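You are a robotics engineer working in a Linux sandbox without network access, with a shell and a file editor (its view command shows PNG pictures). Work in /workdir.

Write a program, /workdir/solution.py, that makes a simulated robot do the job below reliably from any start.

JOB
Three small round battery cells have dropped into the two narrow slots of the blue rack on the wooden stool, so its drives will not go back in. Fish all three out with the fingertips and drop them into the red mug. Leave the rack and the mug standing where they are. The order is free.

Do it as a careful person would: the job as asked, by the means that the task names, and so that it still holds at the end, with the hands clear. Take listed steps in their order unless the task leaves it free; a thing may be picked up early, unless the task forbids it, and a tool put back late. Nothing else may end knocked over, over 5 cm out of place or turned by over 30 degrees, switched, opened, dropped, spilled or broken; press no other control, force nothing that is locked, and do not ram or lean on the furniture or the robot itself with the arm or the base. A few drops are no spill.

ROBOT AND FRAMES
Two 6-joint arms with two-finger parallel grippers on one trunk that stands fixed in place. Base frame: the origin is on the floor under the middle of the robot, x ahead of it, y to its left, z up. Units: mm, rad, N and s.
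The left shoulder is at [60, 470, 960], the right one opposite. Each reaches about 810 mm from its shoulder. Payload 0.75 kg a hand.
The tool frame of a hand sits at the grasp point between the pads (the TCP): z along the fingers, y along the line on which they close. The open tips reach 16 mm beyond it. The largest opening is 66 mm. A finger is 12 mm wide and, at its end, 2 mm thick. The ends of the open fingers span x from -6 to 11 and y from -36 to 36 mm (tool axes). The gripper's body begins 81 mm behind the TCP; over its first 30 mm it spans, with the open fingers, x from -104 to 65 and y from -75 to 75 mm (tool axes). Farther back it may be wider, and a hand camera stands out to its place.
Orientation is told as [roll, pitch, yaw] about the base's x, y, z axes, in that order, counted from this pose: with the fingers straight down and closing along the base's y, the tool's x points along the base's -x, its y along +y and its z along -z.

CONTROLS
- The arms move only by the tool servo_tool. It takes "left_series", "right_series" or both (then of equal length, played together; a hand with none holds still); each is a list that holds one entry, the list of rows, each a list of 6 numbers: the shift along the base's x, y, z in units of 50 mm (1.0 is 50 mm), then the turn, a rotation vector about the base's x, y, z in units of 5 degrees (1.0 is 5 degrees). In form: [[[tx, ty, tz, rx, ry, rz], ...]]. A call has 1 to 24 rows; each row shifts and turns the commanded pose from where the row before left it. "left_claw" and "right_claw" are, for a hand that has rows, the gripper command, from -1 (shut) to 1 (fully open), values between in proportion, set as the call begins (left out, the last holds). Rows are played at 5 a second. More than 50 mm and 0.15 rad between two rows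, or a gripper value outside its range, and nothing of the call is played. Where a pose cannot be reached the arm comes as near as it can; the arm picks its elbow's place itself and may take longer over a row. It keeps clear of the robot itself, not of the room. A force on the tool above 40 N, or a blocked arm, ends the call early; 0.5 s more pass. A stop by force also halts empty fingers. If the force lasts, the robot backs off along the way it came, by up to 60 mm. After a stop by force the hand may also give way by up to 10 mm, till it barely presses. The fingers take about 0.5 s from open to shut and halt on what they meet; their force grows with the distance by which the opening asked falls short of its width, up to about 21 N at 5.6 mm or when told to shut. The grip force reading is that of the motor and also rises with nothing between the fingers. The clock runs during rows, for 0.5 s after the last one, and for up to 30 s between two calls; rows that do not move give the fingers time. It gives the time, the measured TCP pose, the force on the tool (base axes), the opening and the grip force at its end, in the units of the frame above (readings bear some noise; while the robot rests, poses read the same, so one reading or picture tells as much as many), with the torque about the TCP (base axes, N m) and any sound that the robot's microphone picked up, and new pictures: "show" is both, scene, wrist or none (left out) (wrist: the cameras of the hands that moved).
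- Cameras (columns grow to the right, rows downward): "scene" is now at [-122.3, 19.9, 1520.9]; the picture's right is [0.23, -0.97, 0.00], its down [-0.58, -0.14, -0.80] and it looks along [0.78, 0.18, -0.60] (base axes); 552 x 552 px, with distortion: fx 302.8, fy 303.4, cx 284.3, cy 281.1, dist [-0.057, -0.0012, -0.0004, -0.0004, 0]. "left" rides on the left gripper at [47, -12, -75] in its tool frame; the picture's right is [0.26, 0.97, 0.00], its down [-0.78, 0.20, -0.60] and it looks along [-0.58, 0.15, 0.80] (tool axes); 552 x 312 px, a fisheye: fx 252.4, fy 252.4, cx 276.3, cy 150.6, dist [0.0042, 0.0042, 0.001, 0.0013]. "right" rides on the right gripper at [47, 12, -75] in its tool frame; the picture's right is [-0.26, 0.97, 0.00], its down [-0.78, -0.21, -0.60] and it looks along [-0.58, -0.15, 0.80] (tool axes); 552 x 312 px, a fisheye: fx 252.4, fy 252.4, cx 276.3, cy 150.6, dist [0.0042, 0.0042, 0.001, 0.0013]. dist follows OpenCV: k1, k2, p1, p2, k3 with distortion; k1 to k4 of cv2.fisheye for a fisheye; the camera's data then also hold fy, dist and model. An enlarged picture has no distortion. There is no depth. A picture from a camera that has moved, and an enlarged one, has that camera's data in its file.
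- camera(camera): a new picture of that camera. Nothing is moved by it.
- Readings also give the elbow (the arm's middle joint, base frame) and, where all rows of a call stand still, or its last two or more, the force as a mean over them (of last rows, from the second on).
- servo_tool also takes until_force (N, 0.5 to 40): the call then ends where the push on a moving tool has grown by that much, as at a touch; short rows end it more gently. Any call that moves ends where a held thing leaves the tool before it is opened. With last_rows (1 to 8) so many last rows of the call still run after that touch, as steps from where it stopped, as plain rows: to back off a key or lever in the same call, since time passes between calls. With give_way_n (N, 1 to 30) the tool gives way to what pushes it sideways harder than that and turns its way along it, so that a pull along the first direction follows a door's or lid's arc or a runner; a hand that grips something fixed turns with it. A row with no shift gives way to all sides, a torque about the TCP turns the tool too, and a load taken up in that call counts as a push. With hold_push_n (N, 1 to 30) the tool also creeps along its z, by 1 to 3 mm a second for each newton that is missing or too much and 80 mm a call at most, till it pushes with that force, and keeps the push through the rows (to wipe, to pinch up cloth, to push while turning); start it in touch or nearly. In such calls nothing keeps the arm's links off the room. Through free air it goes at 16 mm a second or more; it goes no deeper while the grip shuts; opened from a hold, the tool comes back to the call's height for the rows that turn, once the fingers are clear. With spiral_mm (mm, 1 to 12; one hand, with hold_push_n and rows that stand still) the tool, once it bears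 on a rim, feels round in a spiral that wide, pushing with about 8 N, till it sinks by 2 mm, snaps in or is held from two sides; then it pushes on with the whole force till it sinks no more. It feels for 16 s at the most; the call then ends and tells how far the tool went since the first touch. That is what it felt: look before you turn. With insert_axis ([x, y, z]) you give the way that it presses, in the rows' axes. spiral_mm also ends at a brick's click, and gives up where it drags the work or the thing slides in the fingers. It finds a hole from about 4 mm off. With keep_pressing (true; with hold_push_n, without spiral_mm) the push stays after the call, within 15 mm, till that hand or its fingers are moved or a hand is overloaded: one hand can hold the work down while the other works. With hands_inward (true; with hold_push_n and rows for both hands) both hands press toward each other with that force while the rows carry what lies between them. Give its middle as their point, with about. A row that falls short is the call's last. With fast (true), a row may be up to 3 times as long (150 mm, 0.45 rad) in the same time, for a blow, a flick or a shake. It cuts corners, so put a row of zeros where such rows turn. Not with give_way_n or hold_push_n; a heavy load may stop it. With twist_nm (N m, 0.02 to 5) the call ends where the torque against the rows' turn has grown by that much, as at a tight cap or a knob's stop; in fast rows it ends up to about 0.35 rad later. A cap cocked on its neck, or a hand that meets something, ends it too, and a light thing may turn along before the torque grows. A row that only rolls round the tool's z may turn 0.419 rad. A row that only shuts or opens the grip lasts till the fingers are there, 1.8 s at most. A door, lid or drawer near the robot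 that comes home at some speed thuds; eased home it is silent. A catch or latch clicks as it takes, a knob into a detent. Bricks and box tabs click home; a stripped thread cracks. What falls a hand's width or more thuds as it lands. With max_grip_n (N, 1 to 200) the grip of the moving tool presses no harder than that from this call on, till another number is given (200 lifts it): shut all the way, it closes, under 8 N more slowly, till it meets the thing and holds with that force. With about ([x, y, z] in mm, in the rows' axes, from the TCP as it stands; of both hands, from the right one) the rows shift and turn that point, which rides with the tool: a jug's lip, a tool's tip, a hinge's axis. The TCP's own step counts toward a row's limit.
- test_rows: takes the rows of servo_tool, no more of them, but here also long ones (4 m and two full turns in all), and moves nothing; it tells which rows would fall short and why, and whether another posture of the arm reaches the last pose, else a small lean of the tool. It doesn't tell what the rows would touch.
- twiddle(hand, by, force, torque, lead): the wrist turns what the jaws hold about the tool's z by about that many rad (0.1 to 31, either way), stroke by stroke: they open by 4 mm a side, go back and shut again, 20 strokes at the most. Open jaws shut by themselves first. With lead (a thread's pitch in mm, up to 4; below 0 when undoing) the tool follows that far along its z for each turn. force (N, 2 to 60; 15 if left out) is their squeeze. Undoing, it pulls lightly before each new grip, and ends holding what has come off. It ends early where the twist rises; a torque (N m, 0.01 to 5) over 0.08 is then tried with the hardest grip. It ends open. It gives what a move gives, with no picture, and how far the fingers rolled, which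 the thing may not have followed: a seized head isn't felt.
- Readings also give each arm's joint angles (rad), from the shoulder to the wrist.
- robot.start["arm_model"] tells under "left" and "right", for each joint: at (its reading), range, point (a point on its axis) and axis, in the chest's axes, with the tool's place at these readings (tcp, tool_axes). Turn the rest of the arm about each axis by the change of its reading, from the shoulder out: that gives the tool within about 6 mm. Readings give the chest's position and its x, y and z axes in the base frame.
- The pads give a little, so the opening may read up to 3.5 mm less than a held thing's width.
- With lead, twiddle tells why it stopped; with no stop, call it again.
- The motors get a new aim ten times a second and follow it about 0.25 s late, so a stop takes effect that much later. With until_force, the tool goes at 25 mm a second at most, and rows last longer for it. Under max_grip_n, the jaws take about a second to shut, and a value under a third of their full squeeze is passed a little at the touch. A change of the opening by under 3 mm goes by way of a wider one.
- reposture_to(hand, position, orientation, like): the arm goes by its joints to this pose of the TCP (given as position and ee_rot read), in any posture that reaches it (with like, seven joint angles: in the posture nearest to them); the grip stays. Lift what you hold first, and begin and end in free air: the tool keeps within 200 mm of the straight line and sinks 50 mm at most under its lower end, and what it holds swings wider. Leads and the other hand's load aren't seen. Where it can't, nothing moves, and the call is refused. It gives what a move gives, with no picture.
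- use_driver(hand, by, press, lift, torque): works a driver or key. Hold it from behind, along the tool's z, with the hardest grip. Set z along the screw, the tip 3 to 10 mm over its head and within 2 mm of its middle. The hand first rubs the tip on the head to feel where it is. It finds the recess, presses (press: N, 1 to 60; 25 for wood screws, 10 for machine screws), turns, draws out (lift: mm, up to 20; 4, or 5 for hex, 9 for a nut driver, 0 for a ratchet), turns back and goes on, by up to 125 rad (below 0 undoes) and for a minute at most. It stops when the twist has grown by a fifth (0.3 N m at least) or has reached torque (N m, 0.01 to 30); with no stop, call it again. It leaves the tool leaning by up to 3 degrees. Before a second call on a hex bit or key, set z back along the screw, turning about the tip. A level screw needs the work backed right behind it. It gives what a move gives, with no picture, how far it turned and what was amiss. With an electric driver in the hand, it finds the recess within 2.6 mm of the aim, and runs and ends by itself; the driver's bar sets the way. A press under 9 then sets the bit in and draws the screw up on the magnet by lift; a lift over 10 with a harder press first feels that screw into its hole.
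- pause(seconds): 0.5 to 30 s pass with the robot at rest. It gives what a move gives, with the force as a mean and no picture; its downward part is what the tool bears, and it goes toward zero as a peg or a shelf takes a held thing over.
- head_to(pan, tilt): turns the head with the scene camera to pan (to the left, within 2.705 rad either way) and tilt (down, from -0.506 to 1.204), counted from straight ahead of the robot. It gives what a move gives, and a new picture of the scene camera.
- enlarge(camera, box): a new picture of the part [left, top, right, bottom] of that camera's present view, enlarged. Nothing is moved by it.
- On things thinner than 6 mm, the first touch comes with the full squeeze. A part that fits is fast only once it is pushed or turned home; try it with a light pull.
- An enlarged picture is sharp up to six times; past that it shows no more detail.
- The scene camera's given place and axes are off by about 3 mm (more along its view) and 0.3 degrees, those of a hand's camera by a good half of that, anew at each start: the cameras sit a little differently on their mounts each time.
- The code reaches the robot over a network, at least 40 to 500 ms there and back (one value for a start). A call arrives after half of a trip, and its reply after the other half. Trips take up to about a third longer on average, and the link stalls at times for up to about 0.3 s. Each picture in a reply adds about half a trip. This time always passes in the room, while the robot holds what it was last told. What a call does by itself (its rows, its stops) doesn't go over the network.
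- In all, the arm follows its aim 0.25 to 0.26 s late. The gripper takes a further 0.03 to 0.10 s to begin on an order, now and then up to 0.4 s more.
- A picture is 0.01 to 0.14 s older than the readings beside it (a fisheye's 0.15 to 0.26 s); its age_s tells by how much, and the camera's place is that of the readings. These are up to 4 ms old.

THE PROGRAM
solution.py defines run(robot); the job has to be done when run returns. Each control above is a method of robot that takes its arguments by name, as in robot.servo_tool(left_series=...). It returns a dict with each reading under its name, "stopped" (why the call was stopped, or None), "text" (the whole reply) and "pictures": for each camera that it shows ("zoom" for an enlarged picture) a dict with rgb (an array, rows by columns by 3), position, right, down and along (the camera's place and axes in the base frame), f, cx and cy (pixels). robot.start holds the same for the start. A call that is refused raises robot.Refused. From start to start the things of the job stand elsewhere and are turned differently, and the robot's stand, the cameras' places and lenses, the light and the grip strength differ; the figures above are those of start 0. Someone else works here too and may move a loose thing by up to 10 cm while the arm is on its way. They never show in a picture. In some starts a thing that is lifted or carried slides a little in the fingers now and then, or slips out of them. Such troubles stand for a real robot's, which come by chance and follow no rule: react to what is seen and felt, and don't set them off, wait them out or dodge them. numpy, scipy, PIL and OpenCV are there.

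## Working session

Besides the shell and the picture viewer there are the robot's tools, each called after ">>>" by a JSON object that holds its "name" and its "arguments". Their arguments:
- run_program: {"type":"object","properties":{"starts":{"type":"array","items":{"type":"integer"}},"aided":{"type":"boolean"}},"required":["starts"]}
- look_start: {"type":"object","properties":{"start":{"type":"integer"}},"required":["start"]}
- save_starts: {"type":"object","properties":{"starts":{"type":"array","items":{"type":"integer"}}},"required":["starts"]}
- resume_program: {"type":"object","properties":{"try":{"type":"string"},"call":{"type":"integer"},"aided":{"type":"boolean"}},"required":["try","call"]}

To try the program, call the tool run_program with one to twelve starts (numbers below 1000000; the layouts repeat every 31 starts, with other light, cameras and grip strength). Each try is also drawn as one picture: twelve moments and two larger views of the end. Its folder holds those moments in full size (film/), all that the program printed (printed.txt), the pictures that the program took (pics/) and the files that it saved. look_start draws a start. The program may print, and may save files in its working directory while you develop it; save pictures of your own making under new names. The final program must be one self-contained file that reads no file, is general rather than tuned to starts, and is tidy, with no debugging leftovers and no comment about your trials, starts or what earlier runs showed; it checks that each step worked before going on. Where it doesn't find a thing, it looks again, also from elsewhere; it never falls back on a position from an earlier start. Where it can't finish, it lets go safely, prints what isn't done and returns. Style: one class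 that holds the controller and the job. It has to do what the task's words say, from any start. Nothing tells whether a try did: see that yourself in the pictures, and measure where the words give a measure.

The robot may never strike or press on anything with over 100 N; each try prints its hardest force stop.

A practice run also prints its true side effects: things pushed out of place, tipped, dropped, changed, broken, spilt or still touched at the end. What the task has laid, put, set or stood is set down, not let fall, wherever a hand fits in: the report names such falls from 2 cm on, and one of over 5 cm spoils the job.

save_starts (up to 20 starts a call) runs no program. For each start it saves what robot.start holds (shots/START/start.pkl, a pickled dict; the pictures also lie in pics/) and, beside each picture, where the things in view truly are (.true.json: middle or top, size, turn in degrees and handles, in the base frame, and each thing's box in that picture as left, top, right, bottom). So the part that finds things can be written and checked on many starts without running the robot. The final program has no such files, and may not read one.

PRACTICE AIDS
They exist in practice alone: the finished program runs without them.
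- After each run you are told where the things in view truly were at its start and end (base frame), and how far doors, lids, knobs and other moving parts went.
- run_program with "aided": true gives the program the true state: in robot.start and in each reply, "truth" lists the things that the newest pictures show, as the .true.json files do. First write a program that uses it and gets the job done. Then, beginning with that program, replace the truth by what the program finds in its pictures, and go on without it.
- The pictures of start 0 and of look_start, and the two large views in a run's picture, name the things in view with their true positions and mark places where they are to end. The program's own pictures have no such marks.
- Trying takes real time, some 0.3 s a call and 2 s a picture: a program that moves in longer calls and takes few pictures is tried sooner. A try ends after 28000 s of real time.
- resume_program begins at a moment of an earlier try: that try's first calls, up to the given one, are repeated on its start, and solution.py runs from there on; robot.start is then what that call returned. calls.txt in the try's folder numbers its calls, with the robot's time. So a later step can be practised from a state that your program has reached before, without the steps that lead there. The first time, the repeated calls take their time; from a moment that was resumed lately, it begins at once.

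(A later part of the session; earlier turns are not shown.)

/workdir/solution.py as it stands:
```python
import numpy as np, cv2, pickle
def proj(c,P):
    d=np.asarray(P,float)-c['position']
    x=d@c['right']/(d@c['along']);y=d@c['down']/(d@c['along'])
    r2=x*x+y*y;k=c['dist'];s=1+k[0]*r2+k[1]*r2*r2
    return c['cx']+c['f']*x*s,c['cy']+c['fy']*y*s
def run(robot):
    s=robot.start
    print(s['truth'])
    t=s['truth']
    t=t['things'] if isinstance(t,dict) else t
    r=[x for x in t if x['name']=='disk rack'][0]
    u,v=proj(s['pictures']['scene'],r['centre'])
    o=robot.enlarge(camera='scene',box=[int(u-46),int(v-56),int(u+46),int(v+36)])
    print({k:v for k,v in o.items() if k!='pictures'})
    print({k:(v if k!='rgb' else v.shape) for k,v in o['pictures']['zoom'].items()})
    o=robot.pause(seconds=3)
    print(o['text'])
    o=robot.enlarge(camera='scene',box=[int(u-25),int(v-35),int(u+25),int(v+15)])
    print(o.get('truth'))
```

View /tmp/a.png

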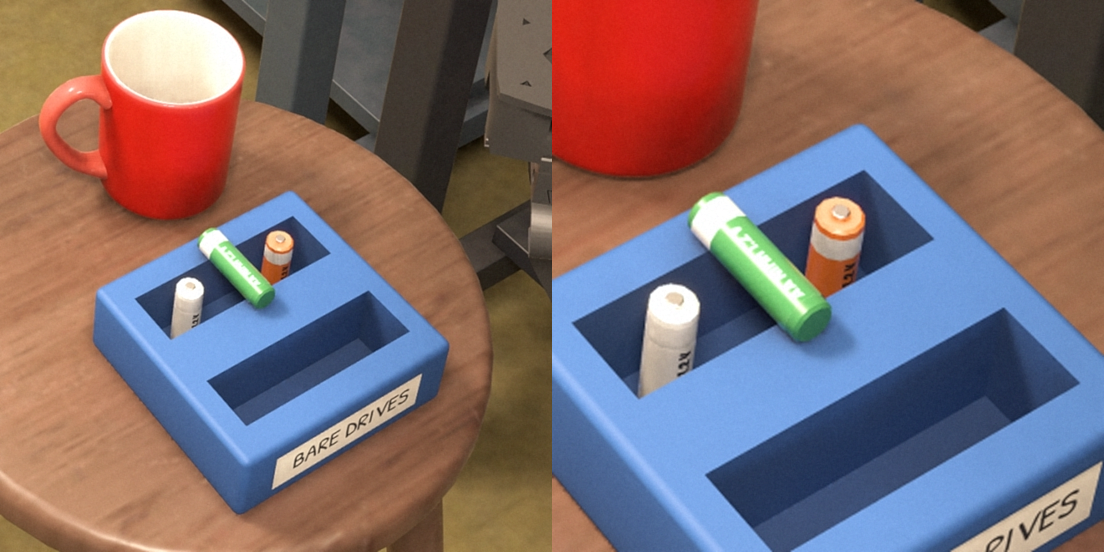

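View /workdir/runs/003_start0/film.png

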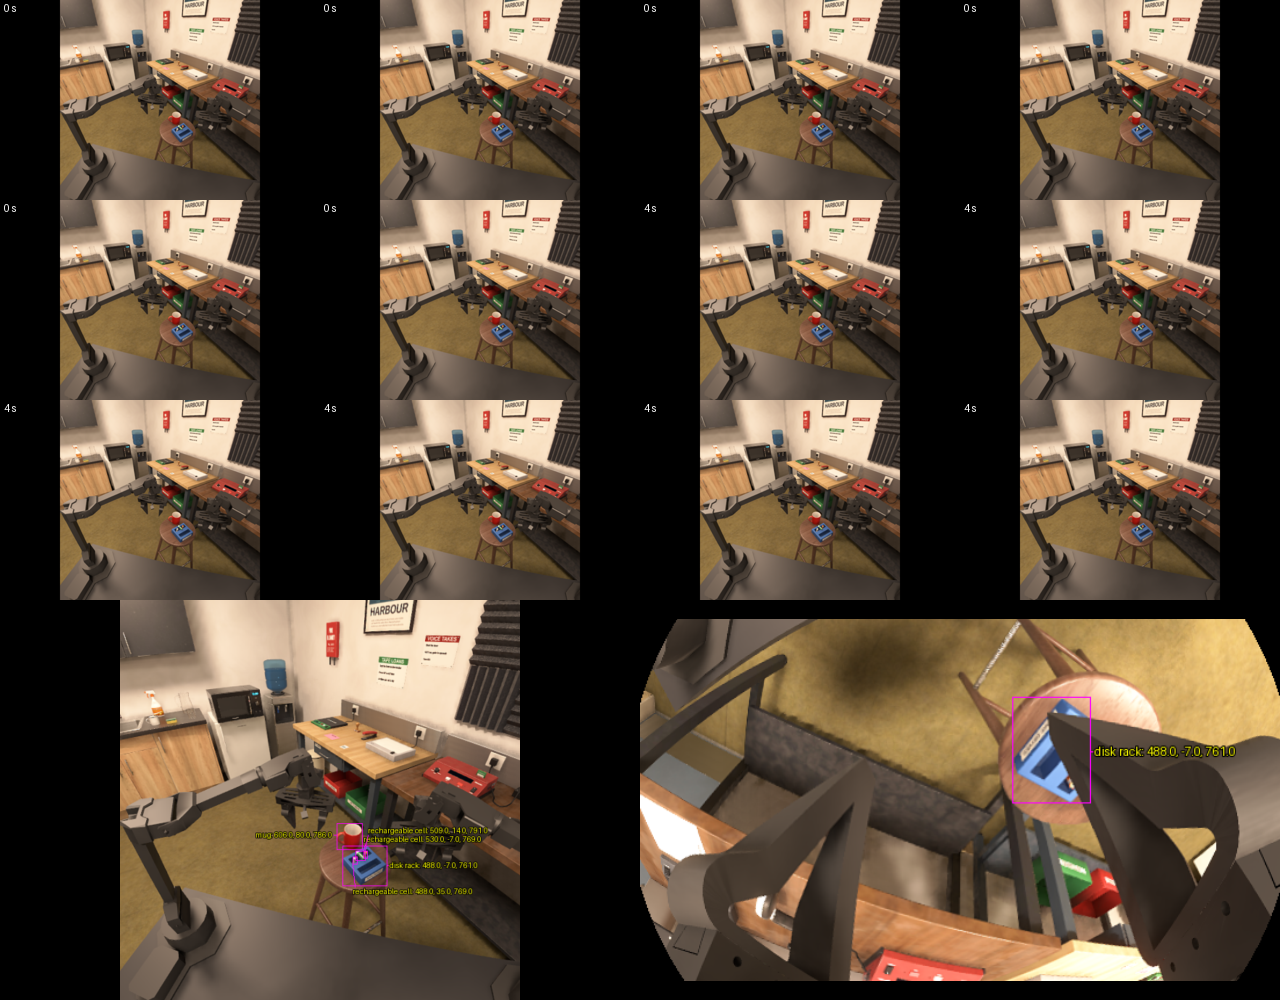

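```bash
cd /workdir; cat > reach.py <<'E'
import json,numpy as np,os
def mintilt(P,sy,R=585):
    d=np.hypot(P[0]-60,P[1]-sy)
    for t in range(0,100):
        a=np.radians(t)
        if np.hypot(d-212*np.sin(a),P[2]+212*np.cos(a)-960)<=R: return t
    return 99
for s in range(31):
    t=json.load(open(f'shots/{s}/pics/000_scene.true.json'))['things']
    r=np.array([x for x in t if x['name']=='disk rack'][0]['centre'])
    m=np.array([x for x in t if x['name']=='mug'][0]['centre'])
    cells=[r+[42,0,25],r+[21,21,25],r+[0,42,25]]
    m[2]=820
    print(s,r[:2],m[:2],' L',[mintilt(c,470) for c in cells],mintilt(m,470),' R',[mintilt(c,-470) for c in cells],mintilt(m,-470))
E
python3 reach.py
python3 -c "
from PIL import Image
im=Image.new('RGB',(368*4,368*3))
for i,s in enumerate([1,2,3,5,7,9,11,16,19,24,28,30]): im.paste(Image.open(f'shots/{s}/pics/000_scene.png').resize((368,368),Image.LANCZOS),(368*(i%4),368*(i//4)))
im.save('/tmp/a.png')"
```

```text
0 [488.  -7.] [606.  80.]  L [24, 16, 8] 25  R [21, 21, 22] 66
1 [523. -42.] [609.  85.]  L [40, 30, 21] 25  R [22, 21, 21] 71
2 [ 523. -113.] [621.  -1.]  L [66, 49, 37] 45  R [10, 9, 8] 44
3 [ 488. -148.] [560. -42.]  L [72, 51, 39] 39  R [0, 0, 0] 22
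4 [488.  -7.] [603.  96.]  L [24, 16, 8] 22  R [21, 21, 22] 78
5 [559. -78.] [600.  73.]  L [65, 48, 37] 25  R [24, 23, 22] 59
6 [523. -42.] [617.  88.]  L [40, 30, 21] 26  R [22, 21, 21] 99
7 [488. -78.] [560.  49.]  L [41, 31, 22] 20  R [8, 8, 7] 40
8 [488. -78.] [585.  52.]  L [41, 31, 22] 25  R [8, 8, 7] 48
9 [488. -78.] [565.  31.]  L [41, 31, 22] 25  R [8, 8, 7] 37
10 [488. -78.] [611.  18.]  L [41, 31, 22] 38  R [8, 8, 7] 46
11 [488. -78.] [629.  14.]  L [41, 31, 22] 43  R [8, 8, 7] 50
12 [488. -78.] [573.  51.]  L [41, 31, 22] 23  R [8, 8, 7] 44
13 [ 488. -148.] [607. -60.]  L [72, 51, 39] 57  R [0, 0, 0] 29
14 [488. -78.] [625.  -3.]  L [41, 31, 22] 46  R [8, 8, 7] 45
15 [ 523. -113.] [593.  15.]  L [66, 49, 37] 34  R [10, 9, 8] 40
16 [488. -78.] [631. -35.]  L [41, 31, 22] 57  R [8, 8, 7] 39
17 [488. -78.] [586.  42.]  L [41, 31, 22] 27  R [8, 8, 7] 45
18 [ 523. -113.] [599.  19.]  L [66, 49, 37] 35  R [10, 9, 8] 43
19 [523. -42.] [643.  45.]  L [40, 30, 21] 41  R [22, 21, 21] 68
20 [488. -78.] [576.  46.]  L [41, 31, 22] 24  R [8, 8, 7] 44
21 [488. -78.] [566.  45.]  L [41, 31, 22] 22  R [8, 8, 7] 41
22 [ 523. -113.] [608. -11.]  L [66, 49, 37] 43  R [10, 9, 8] 38
23 [488.  -7.] [599.  79.]  L [24, 16, 8] 24  R [21, 21, 22] 62
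24 [488.  -7.] [613.  48.]  L [24, 16, 8] 32  R [21, 21, 22] 55
25 [488. -78.] [620.  -3.]  L [41, 31, 22] 45  R [8, 8, 7] 43
26 [488. -78.] [567.  42.]  L [41, 31, 22] 23  R [8, 8, 7] 40
27 [488. -78.] [538.  70.]  L [41, 31, 22] 12  R [8, 8, 7] 41
28 [488. -78.] [589.  55.]  L [41, 31, 22] 26  R [8, 8, 7] 50
29 [ 523. -113.] [598.   1.]  L [66, 49, 37] 38  R [10, 9, 8] 39
30 [523. -42.] [641.  76.]  L [40, 30, 21] 34  R [22, 21, 21] 99
```

View /tmp/a.png

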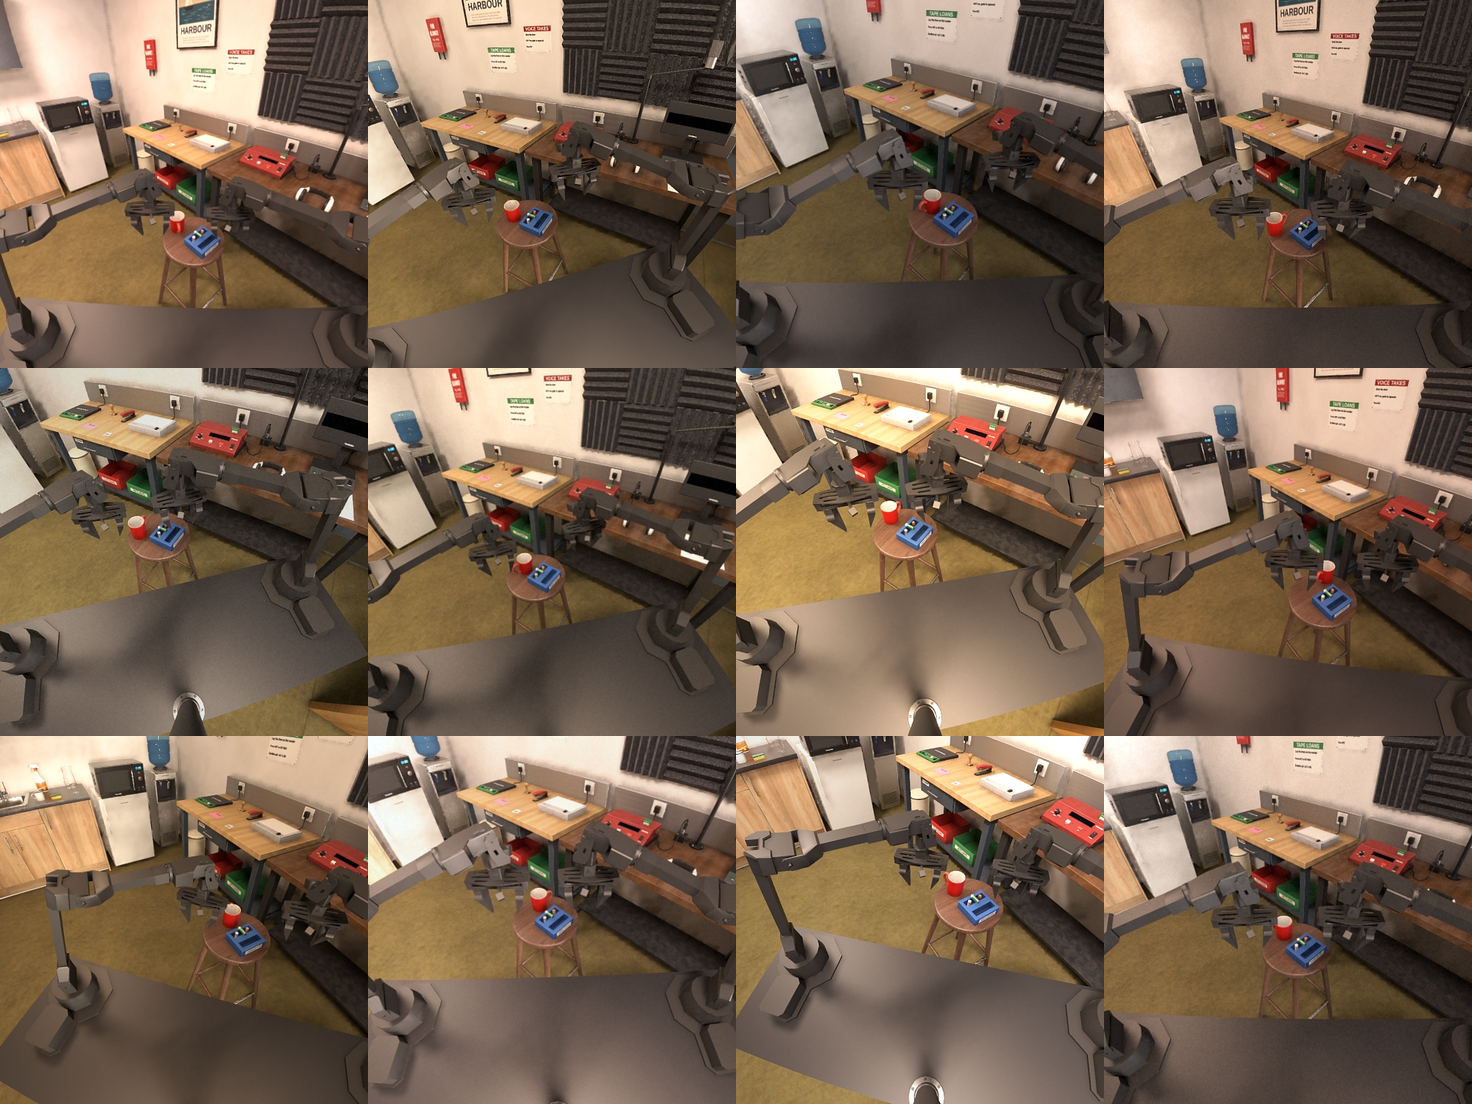

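```bash
cd /workdir; cat > lib0.py <<'E'
import numpy as np, cv2, pickle
from scipy.spatial.transform import Rotation as Rot
np.set_printoptions(precision=2,suppress=True,linewidth=200)
R0=np.diag([-1.,1,-1])
def rpy(a): return Rot.from_euler('xyz',a).as_matrix()@R0
def proj(c,P):
    d=np.asarray(P,float)-c['position']
    x=d@c['right']/(d@c['along']);y=d@c['down']/(d@c['along'])
    r2=x*x+y*y;k=c['dist'];s=1+k[0]*r2+k[1]*r2*r2
    return c['cx']+c['f']*x*s,c['cy']+c['fy']*y*s
class B:
    def __init__(s,robot):
        s.r=robot;s.o=robot.start;s.log=[('start',robot.start)]
        s.cp={h:np.array(s.o[h+'_position']) for h in('left','right')}
        s.cR={h:rpy(s.o[h+'_ee_rot']) for h in('left','right')}
        s.scene=s.o['pictures']['scene']
    def pose(s,h='right'): return np.array(s.o[h+'_position']),rpy(s.o[h+'_ee_rot'])
    def go(s,p,R=None,h='right',claw=None,step=30,hold=1,tag='',**kw):
        p=np.array(p,float);R=s.cR[h] if R is None else R
        d=p-s.cp[h];w=Rot.from_matrix(R@s.cR[h].T).as_rotvec()
        n=int(max(1,np.ceil(np.linalg.norm(d)/step),np.ceil(np.linalg.norm(w)/0.1)))
        rows=[list(d/n/50)+list(np.degrees(w)/n/5)]*n+[[0]*6]*hold
        if claw is not None: kw[h+'_claw']=claw
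        for i in range(0,len(rows),24):
            s.o=s.r.servo_tool(**{h+'_series':[[list(map(float,x)) for x in rows[i:i+24]]]},**kw)
        s.cp[h]=p;s.cR[h]=R
        s.log.append((tag,s.o))
        q,Q=s.pose(h)
        print(tag,'t',s.o['time'],'cmd',p,'err',q-p,np.degrees(Rot.from_matrix(Q@R.T).as_rotvec()),'F',s.o[h+'_force'],'gap',s.o[h+'_finger_gap'],s.o[h+'_grasp_force'],s.o[h+'_joint angles'],s.o['stopped'])
        return s.o
    def zoom(s,P,w=46,tag=''):
        u,v=proj(s.scene,P)
        o=s.r.enlarge(camera='scene',box=[int(u-w),int(v-w),int(u+w),int(v+w)]);s.log.append((tag,o));return o
    def wz(s,box,h='right',tag=''):
        o=s.r.enlarge(camera=h,box=box);s.log.append((tag,o));return o
    def save(s): pickle.dump(s.log,open('log.pkl','wb'))
E
cat lib0.py > solution.py; cat >> solution.py <<'E'
def run(robot):
    b=B(robot)
    t=robot.start['truth']
    r=np.array([x for x in t if x['name']=='disk rack'][0]['centre'])
    c=r+[21,21,30]
    R=rpy([0,-np.radians(28),np.radians(45)])
    b.go(c-R[:,2]*150,R,show='both',tag='high')
    b.zoom(c+[0,0,100],70)
    o=b.wz([120,0,432,312])
    print(o['text']);print({k:(v if k!='rgb' else v.shape) for k,v in o['pictures']['zoom'].items()})
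    P=c-R[:,2]*60
    b.go(P,R,claw=-0.1,show='both',tag='low')
    print(b.o['text'])
    b.zoom(c+[0,0,30],46)
    o=b.wz([170,0,370,200])
    print({k:(v if k!='rgb' else v.shape) for k,v in o['pictures']['zoom'].items()})
    for i in range(3): b.go(P,tag='zero')
    for ax in (R[:,1],np.array([.707,.707,0]),np.array([0,0,1.])):
        for k in (1,2,3,4,6,8,7,6,5,4,2,0): b.go(P+ax*k,tag=f'step{k}')
    b.go(P+[0,0,50],claw=-1,hold=3,show='wrist',tag='shut')
    b.wz([170,0,370,200])
    b.zoom(P+[0,0,70],40)
    b.save()
E
```

```text
(no output)
```

>>> {"name": "run_program", "arguments": {"starts": [0], "aided": true}}

```text
start 0: the program ran to its end; ended at 44 s after 48 calls; force stops 0; side effects: none; picture: runs/004_start0/film.png
truly, at the start (base frame, mm): rechargeable cell middle [530.0, -7.0, 769.0], turned -45.0 degrees; mug middle [606.0, 80.0, 786.0], turned 115.0 degrees; rechargeable cell middle [488.0, 35.0, 769.0], turned -45.0 degrees; rechargeable cell middle [509.0, 14.0, 791.0], turned -45.0 degrees; disk rack middle [488.0, -7.0, 761.0], turned -45.0 degrees
truly, at the end (base frame, mm): rechargeable cell middle [530.0, -7.0, 769.0], turned -45.0 degrees; mug middle [606.0, 80.0, 786.0], turned 115.0 degrees; rechargeable cell middle [488.0, 35.0, 769.0], turned -45.0 degrees; rechargeable cell middle [509.0, 14.0, 791.0], turned -45.0 degrees; disk rack middle [488.0, -7.0, 761.0], turned -45.0 degrees; bar stool middle [530.0, 35.0, 368.0], turned -45.0 degrees
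 [13.5, 14.8, -0.8] gap 29.9 0.0 [0.824, 0.826, 0.0, 1.126, -0.002, 0.731, 0.033] None
step0 t 30.9 cmd [489.08  -5.92 843.98] err [ -3.78  -4.98 -18.08] [-0.82  1.83  0.57] F [14.8, 16.5, -1.8] gap 29.9 0.0 [0.824, 0.826, 0.0, 1.138, -0.002, 0.723, 0.031] None
step1 t 31.8 cmd [489.08  -5.92 844.98] err [ -3.88  -5.18 -19.18] [-0.82  1.83  0.57] F [15.4, 16.6, -2.9] gap 29.9 0.1 [0.824, 0.824, 0.0, 1.14, -0.002, 0.723, 0.031] None
step2 t 32.8 cmd [489.08  -5.92 845.98] err [ -3.98  -5.28 -20.18] [-0.82  1.83  0.57] F [9.6, 10.8, -3.6] gap 29.9 0.0 [0.824, 0.824, 0.0, 1.14, -0.002, 0.723, 0.031] None
step3 t 33.8 cmd [489.08  -5.92 846.98] err [ -4.08  -5.28 -20.98] [-0.82  1.83  0.57] F [8.3, 9.7, -4.7] gap 29.9 0.2 [0.824, 0.824, 0.0, 1.14, -0.002, 0.723, 0.033] None
step4 t 34.7 cmd [489.08  -5.92 847.98] err [ -4.08  -5.28 -21.88] [-0.82  1.83  0.57] F [8.4, 9.6, -5.3] gap 29.9 0.1 [0.824, 0.824, 0.0, 1.14, -0.002, 0.723, 0.033] None
step6 t 35.7 cmd [489.08  -5.92 849.98] err [ -4.78  -6.18 -24.38] [-1.11  2.11  0.57] F [-0.2, -0.5, -6.7] gap 29.9 0.0 [0.824, 0.822, 0.0, 1.14, -0.002, 0.73, 0.033] None
step8 t 36.7 cmd [489.08  -5.92 851.98] err [ -5.08  -6.58 -26.18] [-1.27  2.27  0.57] F [1.7, 1.7, -7.9] gap 29.9 0.1 [0.824, 0.822, 0.0, 1.14, -0.002, 0.735, 0.033] None
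step7 t 37.6 cmd [489.08  -5.92 850.98] err [ -4.68  -6.58 -24.68] [-1.19  2.19  0.57] F [3.0, 2.9, -6.6] gap 29.9 0.0 [0.824, 0.822, 0.0, 1.14, -0.002, 0.735, 0.033] None
step6 t 38.6 cmd [489.08  -5.92 849.98] err [ -4.68  -6.58 -23.38] [-1.19  2.19  0.57] F [8.3, 9.4, -5.0] gap 29.9 0.1 [0.824, 0.822, 0.0, 1.14, -0.002, 0.735, 0.033] None
step5 t 39.6 cmd [489.08  -5.92 848.98] err [ -4.68  -6.58 -22.08] [-1.19  2.19  0.57] F [3.3, 3.1, -3.8] gap 29.9 0.0 [0.824, 0.82, 0.0, 1.14, -0.002, 0.735, 0.033] None
step4 t 40.5 cmd [489.08  -5.92 847.98] err [ -4.58  -6.48 -20.68] [-1.11  2.11  0.57] F [7.1, 7.9, -4.1] gap 29.9 0.0 [0.824, 0.82, 0.0, 1.14, -0.002, 0.735, 0.031] None
step2 t 41.5 cmd [489.08  -5.92 845.98] err [ -3.78  -5.38 -18.08] [-0.82  1.83  0.57] F [13.7, 14.4, -1.4] gap 29.9 0.0 [0.824, 0.82, 0.0, 1.14, -0.002, 0.726, 0.031] None
step0 t 42.5 cmd [489.08  -5.92 843.98] err [ -3.78  -5.38 -15.98] [-0.82  1.83  0.46] F [3.2, 3.5, -1.0] gap 29.9 0.0 [0.824, 0.82, 0.0, 1.14, -0.002, 0.726, 0.031] None
shut t 44.0 cmd [489.08  -5.92 893.98] err [ -5.08  -6.58 -32.18] [-1.56  2.71  0.62] F [-0.9, -2.3, -8.7] gap 0.0 16.4 [0.824, 0.778, 0.0, 1.094, 0.002, 0.834, 0.03] None
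```

```bash
cd /workdir; cut -c1-220 runs/004_start0/printed.txt | grep -v "^left_\|^chest"; ls runs/004_start0 runs/004_start0/pics; cat > mont.py <<'E'
import sys
from PIL import Image, ImageDraw
def mont(files,out,cols=3,size=552):
    ims=[Image.open(f).convert('RGB') for f in files]
    ims=[i.resize((size,int(i.height*size/i.width)),Image.LANCZOS) for i in ims]
    rows=[ims[i:i+cols] for i in range(0,len(ims),cols)]
    H=[max(i.height for i in r) for r in rows]
    M=Image.new('RGB',(size*min(cols,len(ims)),sum(H)));y=0;k=0
    for r,h in zip(rows,H):
        for j,i in enumerate(r):
            ImageDraw.Draw(i).text((3,3),files[k].replace('runs/','').replace('pics/',''),fill=(255,255,0));k+=1
            M.paste(i,(j*size,y))
        y+=h
    M.save(out)
if __name__=='__main__':
    mont(sys.argv[3:],'/tmp/a.png',int(sys.argv[1]),int(sys.argv[2]))
E
python3 mont.py 3 500 $(ls runs/004_start0/pics/*.png | grep -v 000_ | grep -v scene)
```

```text
high t 2.8 cmd [459.21 -35.79 923.44] err [-3.41 -5.51 -2.54] [0.17 1.12 0.51] F [-14.5, -14.9, 0.2] gap 66.1 0.0 [0.826, 0.539, 0.0, 1.33, -0.002, 0.796, 0.037] None
1.29 times; it has an f, cx and cy of its own
{'position': array([393.3, -87.6, 968.2]), 'right': array([-0.53,  0.84,  0.13]), 'down': array([0.45, 0.14, 0.88]), 'along': array([ 0.72,  0.53, -0.45]), 'f': 326.1, 'cx': 276.5, 'cy': 262.9, 'age_s': 0.255, 'rgb': (55
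low t 4.5 cmd [489.08  -5.92 843.98] err [-4.98 -5.48 -1.88] [-0.22  1.22  0.58] F [-15.0, -15.0, 3.7] gap 29.9 0.1 [0.826, 0.787, 0.0, 1.157, -0.003, 0.726, 0.033] None
time: 4.5
right_position: [484.1, -11.4, 842.1]
right_ee_rot: [0.014, -0.471, 0.789]
right_force: [-15.0, -15.0, 3.7]
right_wrist_torque: [-0.37, 0.28, -0.01]
right_finger_gap: 29.9
right_grasp_force: 0.1
right_joint angles: [0.826, 0.787, 0.0, 1.157, -0.003, 0.726, 0.033]
right_elbow: [233.1, -283.1, 1130.2]
right joints allow a turn about the tool's z of: [2.967, -2.967]
head pan, tilt: [0.23, 0.644]
{'position': array([422.1, -57.6, 889.5]), 'right': array([-0.53,  0.84,  0.13]), 'down': array([0.45, 0.15, 0.88]), 'along': array([ 0.72,  0.53, -0.45]), 'f': 575.6, 'cx': 295.6, 'cy': 424.6, 'age_s': 0.257, 'rgb': (55
zero t 5.7 cmd [489.08  -5.92 843.98] err [-4.48 -5.18 -1.58] [0.02 1.13 0.63] F [-12.7, -13.2, 2.9] gap 29.9 0.1 [0.826, 0.787, 0.0, 1.155, -0.002, 0.724, 0.033] None
zero t 6.7 cmd [489.08  -5.92 843.98] err [-4.38 -5.08 -1.68] [0.02 1.13 0.63] F [-12.1, -11.8, 3.0] gap 29.9 0.1 [0.826, 0.789, 0.0, 1.155, -0.002, 0.724, 0.033] None
zero t 7.6 cmd [489.08  -5.92 843.98] err [-4.18 -4.98 -1.58] [0.02 1.13 0.63] F [-11.3, -10.7, 3.2] gap 29.9 0.1 [0.824, 0.789, 0.0, 1.154, -0.002, 0.724, 0.033] None
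step1 t 8.6 cmd [488.37  -5.21 843.98] err [-3.27 -5.59 -1.88] [0.02 1.13 0.63] F [-14.2, -13.9, 2.9] gap 29.9 0.0 [0.824, 0.789, 0.0, 1.154, -0.002, 0.724, 0.033] None
step2 t 9.6 cmd [487.67  -4.5  843.98] err [-2.47 -6.1  -1.78] [0.1  1.05 0.52] F [-10.6, -13.0, 3.4] gap 29.9 0.0 [0.824, 0.791, 0.0, 1.154, -0.002, 0.723, 0.033] None
step3 t 10.5 cmd [486.96  -3.8  843.98] err [-1.66 -6.2  -2.28] [0.1  1.05 0.4 ] F [-14.5, -15.1, 3.2] gap 29.9 0.0 [0.826, 0.792, 0.0, 1.15, -0.002, 0.723, 0.037] None
step4 t 11.5 cmd [486.25  -3.09 843.98] err [-1.85 -5.81 -2.18] [0.1  1.05 0.4 ] F [-11.2, -13.0, 3.2] gap 29.9 0.1 [0.827, 0.792, 0.0, 1.15, -0.003, 0.723, 0.038] None
step6 t 12.5 cmd [484.84  -1.68 843.98] err [-2.14 -5.32 -2.18] [0.14 1.01 0.4 ] F [-10.1, -11.5, 1.8] gap 29.9 0.1 [0.833, 0.792, 0.0, 1.148, -0.007, 0.723, 0.047] None
step8 t 13.4 cmd [483.43  -0.26 843.98] err [-2.13 -5.44 -2.08] [0.14 1.01 0.4 ] F [-14.6, -15.8, 2.2] gap 29.9 0.1 [0.836, 0.794, 0.0, 1.148, -0.01, 0.723, 0.052] None
step7 t 14.4 cmd [484.13  -0.97 843.98] err [-2.73 -4.53 -1.98] [0.14 1.01 0.52] F [-11.6, -13.2, 3.1] gap 29.9 0.0 [0.836, 0.794, 0.0, 1.147, -0.01, 0.723, 0.052] None
step6 t 15.4 cmd [484.84  -1.68 843.98] err [-3.34 -3.72 -1.98] [0.14 1.01 0.4 ] F [-7.5, -7.7, 3.7] gap 29.9 0.1 [0.836, 0.794, 0.0, 1.147, -0.01, 0.723, 0.051] None
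step5 t 16.4 cmd [485.55  -2.38 843.98] err [-3.65 -3.12 -2.18] [0.15 0.85 0.58] F [-12.0, -10.7, 3.5] gap 29.9 0.1 [0.836, 0.794, 0.0, 1.147, -0.01, 0.723, 0.049] None
step4 t 17.3 cmd [486.25  -3.09 843.98] err [-3.55 -3.01 -2.08] [0.15 0.85 0.58] F [-4.0, -3.5, 3.5] gap 29.9 0.1 [0.834, 0.794, 0.0, 1.147, -0.009, 0.721, 0.047] None
step2 t 18.3 cmd [487.67  -4.5  843.98] err [-3.27 -3.2  -2.18] [0.15 0.85 0.58] F [-2.0, -0.3, 3.2] gap 29.9 0.0 [0.829, 0.796, 0.0, 1.147, -0.005, 0.721, 0.04] None
step0 t 19.2 cmd [489.08  -5.92 843.98] err [-3.08 -3.18 -2.38] [0.22 0.93 0.63] F [-7.5, -7.9, 3.2] gap 29.9 0.1 [0.826, 0.796, 0.0, 1.147, -0.003, 0.721, 0.033] None
step1 t 20.2 cmd [489.79  -5.21 843.98] err [-3.59 -3.89 -2.48] [0.22 0.93 0.63] F [-8.2, -7.3, 1.6] gap 29.9 0.1 [0.826, 0.796, 0.0, 1.145, -0.002, 0.721, 0.033] None
step2 t 21.2 cmd [490.5   -4.5  843.98] err [-4.2  -4.5  -2.78] [0.22 0.93 0.63] F [-16.5, -17.8, 1.5] gap 29.9 0.1 [0.826, 0.798, 0.0, 1.145, -0.002, 0.721, 0.033] None
step3 t 22.1 cmd [491.2   -3.8  843.98] err [-3.5  -3.9  -2.38] [0.22 0.93 0.63] F [-18.0, -17.8, 0.8] gap 29.9 0.1 [0.824, 0.803, 0.0, 1.133, -0.002, 0.726, 0.033] None
step4 t 23.1 cmd [491.91  -3.09 843.98] err [-3.51 -4.21 -2.98] [0.22 0.93 0.52] F [-18.1, -19.2, 0.9] gap 29.9 0.1 [0.824, 0.808, 0.0, 1.126, -0.002, 0.73, 0.033] None
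step6 t 24.1 cmd [493.32  -1.68 843.98] err [-3.12 -3.62 -3.08] [0.22 0.93 0.52] F [-18.6, -18.9, 0.6] gap 29.9 0.1 [0.824, 0.817, 0.0, 1.107, -0.002, 0.737, 0.033] None
step8 t 25.1 cmd [494.74  -0.26 843.98] err [-3.04 -3.64 -2.58] [0.3  0.84 0.52] F [-18.2, -18.9, 1.5] gap 29.9 0.1 [0.824, 0.824, 0.0, 1.091, -0.002, 0.745, 0.033] None
step7 t 26.0 cmd [494.03  -0.97 843.98] err [-2.23 -2.83 -2.68] [0.3  0.85 0.63] F [-0.5, -0.2, 3.3] gap 29.9 0.1 [0.824, 0.826, 0.0, 1.091, -0.002, 0.745, 0.033] None
step6 t 27.0 cmd [493.32  -1.68 843.98] err [-1.62 -2.22 -2.88] [0.3  0.85 0.63] F [-1.8, -1.5, 3.4] gap 29.9 0.0 [0.824, 0.826, 0.0, 1.091, -0.002, 0.745, 0.033] None
step5 t 28.0 cmd [492.62  -2.38 843.98] err [-1.52 -2.42 -4.88] [0.1  0.97 0.61] F [7.6, 9.3, 3.9] gap 29.9 0.0 [0.824, 0.826, 0.0, 1.098, -0.002, 0.742, 0.033] None
step4 t 28.9 cmd [491.91  -3.09 843.98] err [-1.91 -2.81 -7.58] [-0.06  1.21  0.63] F [9.5, 10.5, 2.1] gap 29.9 0.0 [0.824, 0.826, 0.0, 1.105, -0.002, 0.74, 0.033] None
step2 t 29.9 cmd [490.5   -4.5  843.98] err [ -3.5   -4.6  -14.28] [-0.62  1.63  0.57] F [13.5, 14.8, -0.8] gap 29.9 0.0 [0.824, 0.826, 0.0, 1.126, -0.002, 0.731, 0.033] None
step0 t 30.9 cmd [489.08  -5.92 843.98] err [ -3.78  -4.98 -18.08] [-0.82  1.83  0.57] F [14.8, 16.5, -1.8] gap 29.9 0.0 [0.824, 0.826, 0.0, 1.138, -0.002, 0.723, 0.031] None
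step1 t 31.8 cmd [489.08  -5.92 844.98] err [ -3.88  -5.18 -19.18] [-0.82  1.83  0.57] F [15.4, 16.6, -2.9] gap 29.9 0.1 [0.824, 0.824, 0.0, 1.14, -0.002, 0.723, 0.031] None
step2 t 32.8 cmd [489.08  -5.92 845.98] err [ -3.98  -5.28 -20.18] [-0.82  1.83  0.57] F [9.6, 10.8, -3.6] gap 29.9 0.0 [0.824, 0.824, 0.0, 1.14, -0.002, 0.723, 0.031] None
step3 t 33.8 cmd [489.08  -5.92 846.98] err [ -4.08  -5.28 -20.98] [-0.82  1.83  0.57] F [8.3, 9.7, -4.7] gap 29.9 0.2 [0.824, 0.824, 0.0, 1.14, -0.002, 0.723, 0.033] None
step4 t 34.7 cmd [489.08  -5.92 847.98] err [ -4.08  -5.28 -21.88] [-0.82  1.83  0.57] F [8.4, 9.6, -5.3] gap 29.9 0.1 [0.824, 0.824, 0.0, 1.14, -0.002, 0.723, 0.033] None
step6 t 35.7 cmd [489.08  -5.92 849.98] err [ -4.78  -6.18 -24.38] [-1.11  2.11  0.57] F [-0.2, -0.5, -6.7] gap 29.9 0.0 [0.824, 0.822, 0.0, 1.14, -0.002, 0.73, 0.033] None
step8 t 36.7 cmd [489.08  -5.92 851.98] err [ -5.08  -6.58 -26.18] [-1.27  2.27  0.57] F [1.7, 1.7, -7.9] gap 29.9 0.1 [0.824, 0.822, 0.0, 1.14, -0.002, 0.735, 0.033] None
step7 t 37.6 cmd [489.08  -5.92 850.98] err [ -4.68  -6.58 -24.68] [-1.19  2.19  0.57] F [3.0, 2.9, -6.6] gap 29.9 0.0 [0.824, 0.822, 0.0, 1.14, -0.002, 0.735, 0.033] None
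step6 t 38.6 cmd [489.08  -5.92 849.98] err [ -4.68  -6.58 -23.38] [-1.19  2.19  0.57] F [8.3, 9.4, -5.0] gap 29.9 0.1 [0.824, 0.822, 0.0, 1.14, -0.002, 0.735, 0.033] None
step5 t 39.6 cmd [489.08  -5.92 848.98] err [ -4.68  -6.58 -22.08] [-1.19  2.19  0.57] F [3.3, 3.1, -3.8] gap 29.9 0.0 [0.824, 0.82, 0.0, 1.14, -0.002, 0.735, 0.033] None
step4 t 40.5 cmd [489.08  -5.92 847.98] err [ -4.58  -6.48 -20.68] [-1.11  2.11  0.57] F [7.1, 7.9, -4.1] gap 29.9 0.0 [0.824, 0.82, 0.0, 1.14, -0.002, 0.735, 0.031] None
step2 t 41.5 cmd [489.08  -5.92 845.98] err [ -3.78  -5.38 -18.08] [-0.82  1.83  0.57] F [13.7, 14.4, -1.4] gap 29.9 0.0 [0.824, 0.82, 0.0, 1.14, -0.002, 0.726, 0.031] None
step0 t 42.5 cmd [489.08  -5.92 843.98] err [ -3.78  -5.38 -15.98] [-0.82  1.83  0.46] F [3.2, 3.5, -1.0] gap 29.9 0.0 [0.824, 0.82, 0.0, 1.14, -0.002, 0.726, 0.031] None
shut t 44.0 cmd [489.08  -5.92 893.98] err [ -5.08  -6.58 -32.18] [-1.56  2.71  0.62] F [-0.9, -2.3, -8.7] gap 0.0 16.4 [0.824, 0.778, 0.0, 1.094, 0.002, 0.834, 0.03] None
runs/004_start0:
calls.txt
film
film.png
log.pkl
pics
printed.txt
solution.py

runs/004_start0/pics:
000_left.json
000_left.png
000_right.json
000_right.png
000_scene.json
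000_scene.png
001_right.json
001_right.png
001_scene.json
001_scene.png
002_zoom.json
002_zoom.png
003_zoom.json
003_zoom.png
004_right.json
004_right.png
004_scene.json
004_scene.png
005_zoom.json
005_zoom.png
006_zoom.json
006_zoom.png
052_right.json
052_right.png
054_zoom.json
054_zoom.png
055_zoom.json
055_zoom.png
```

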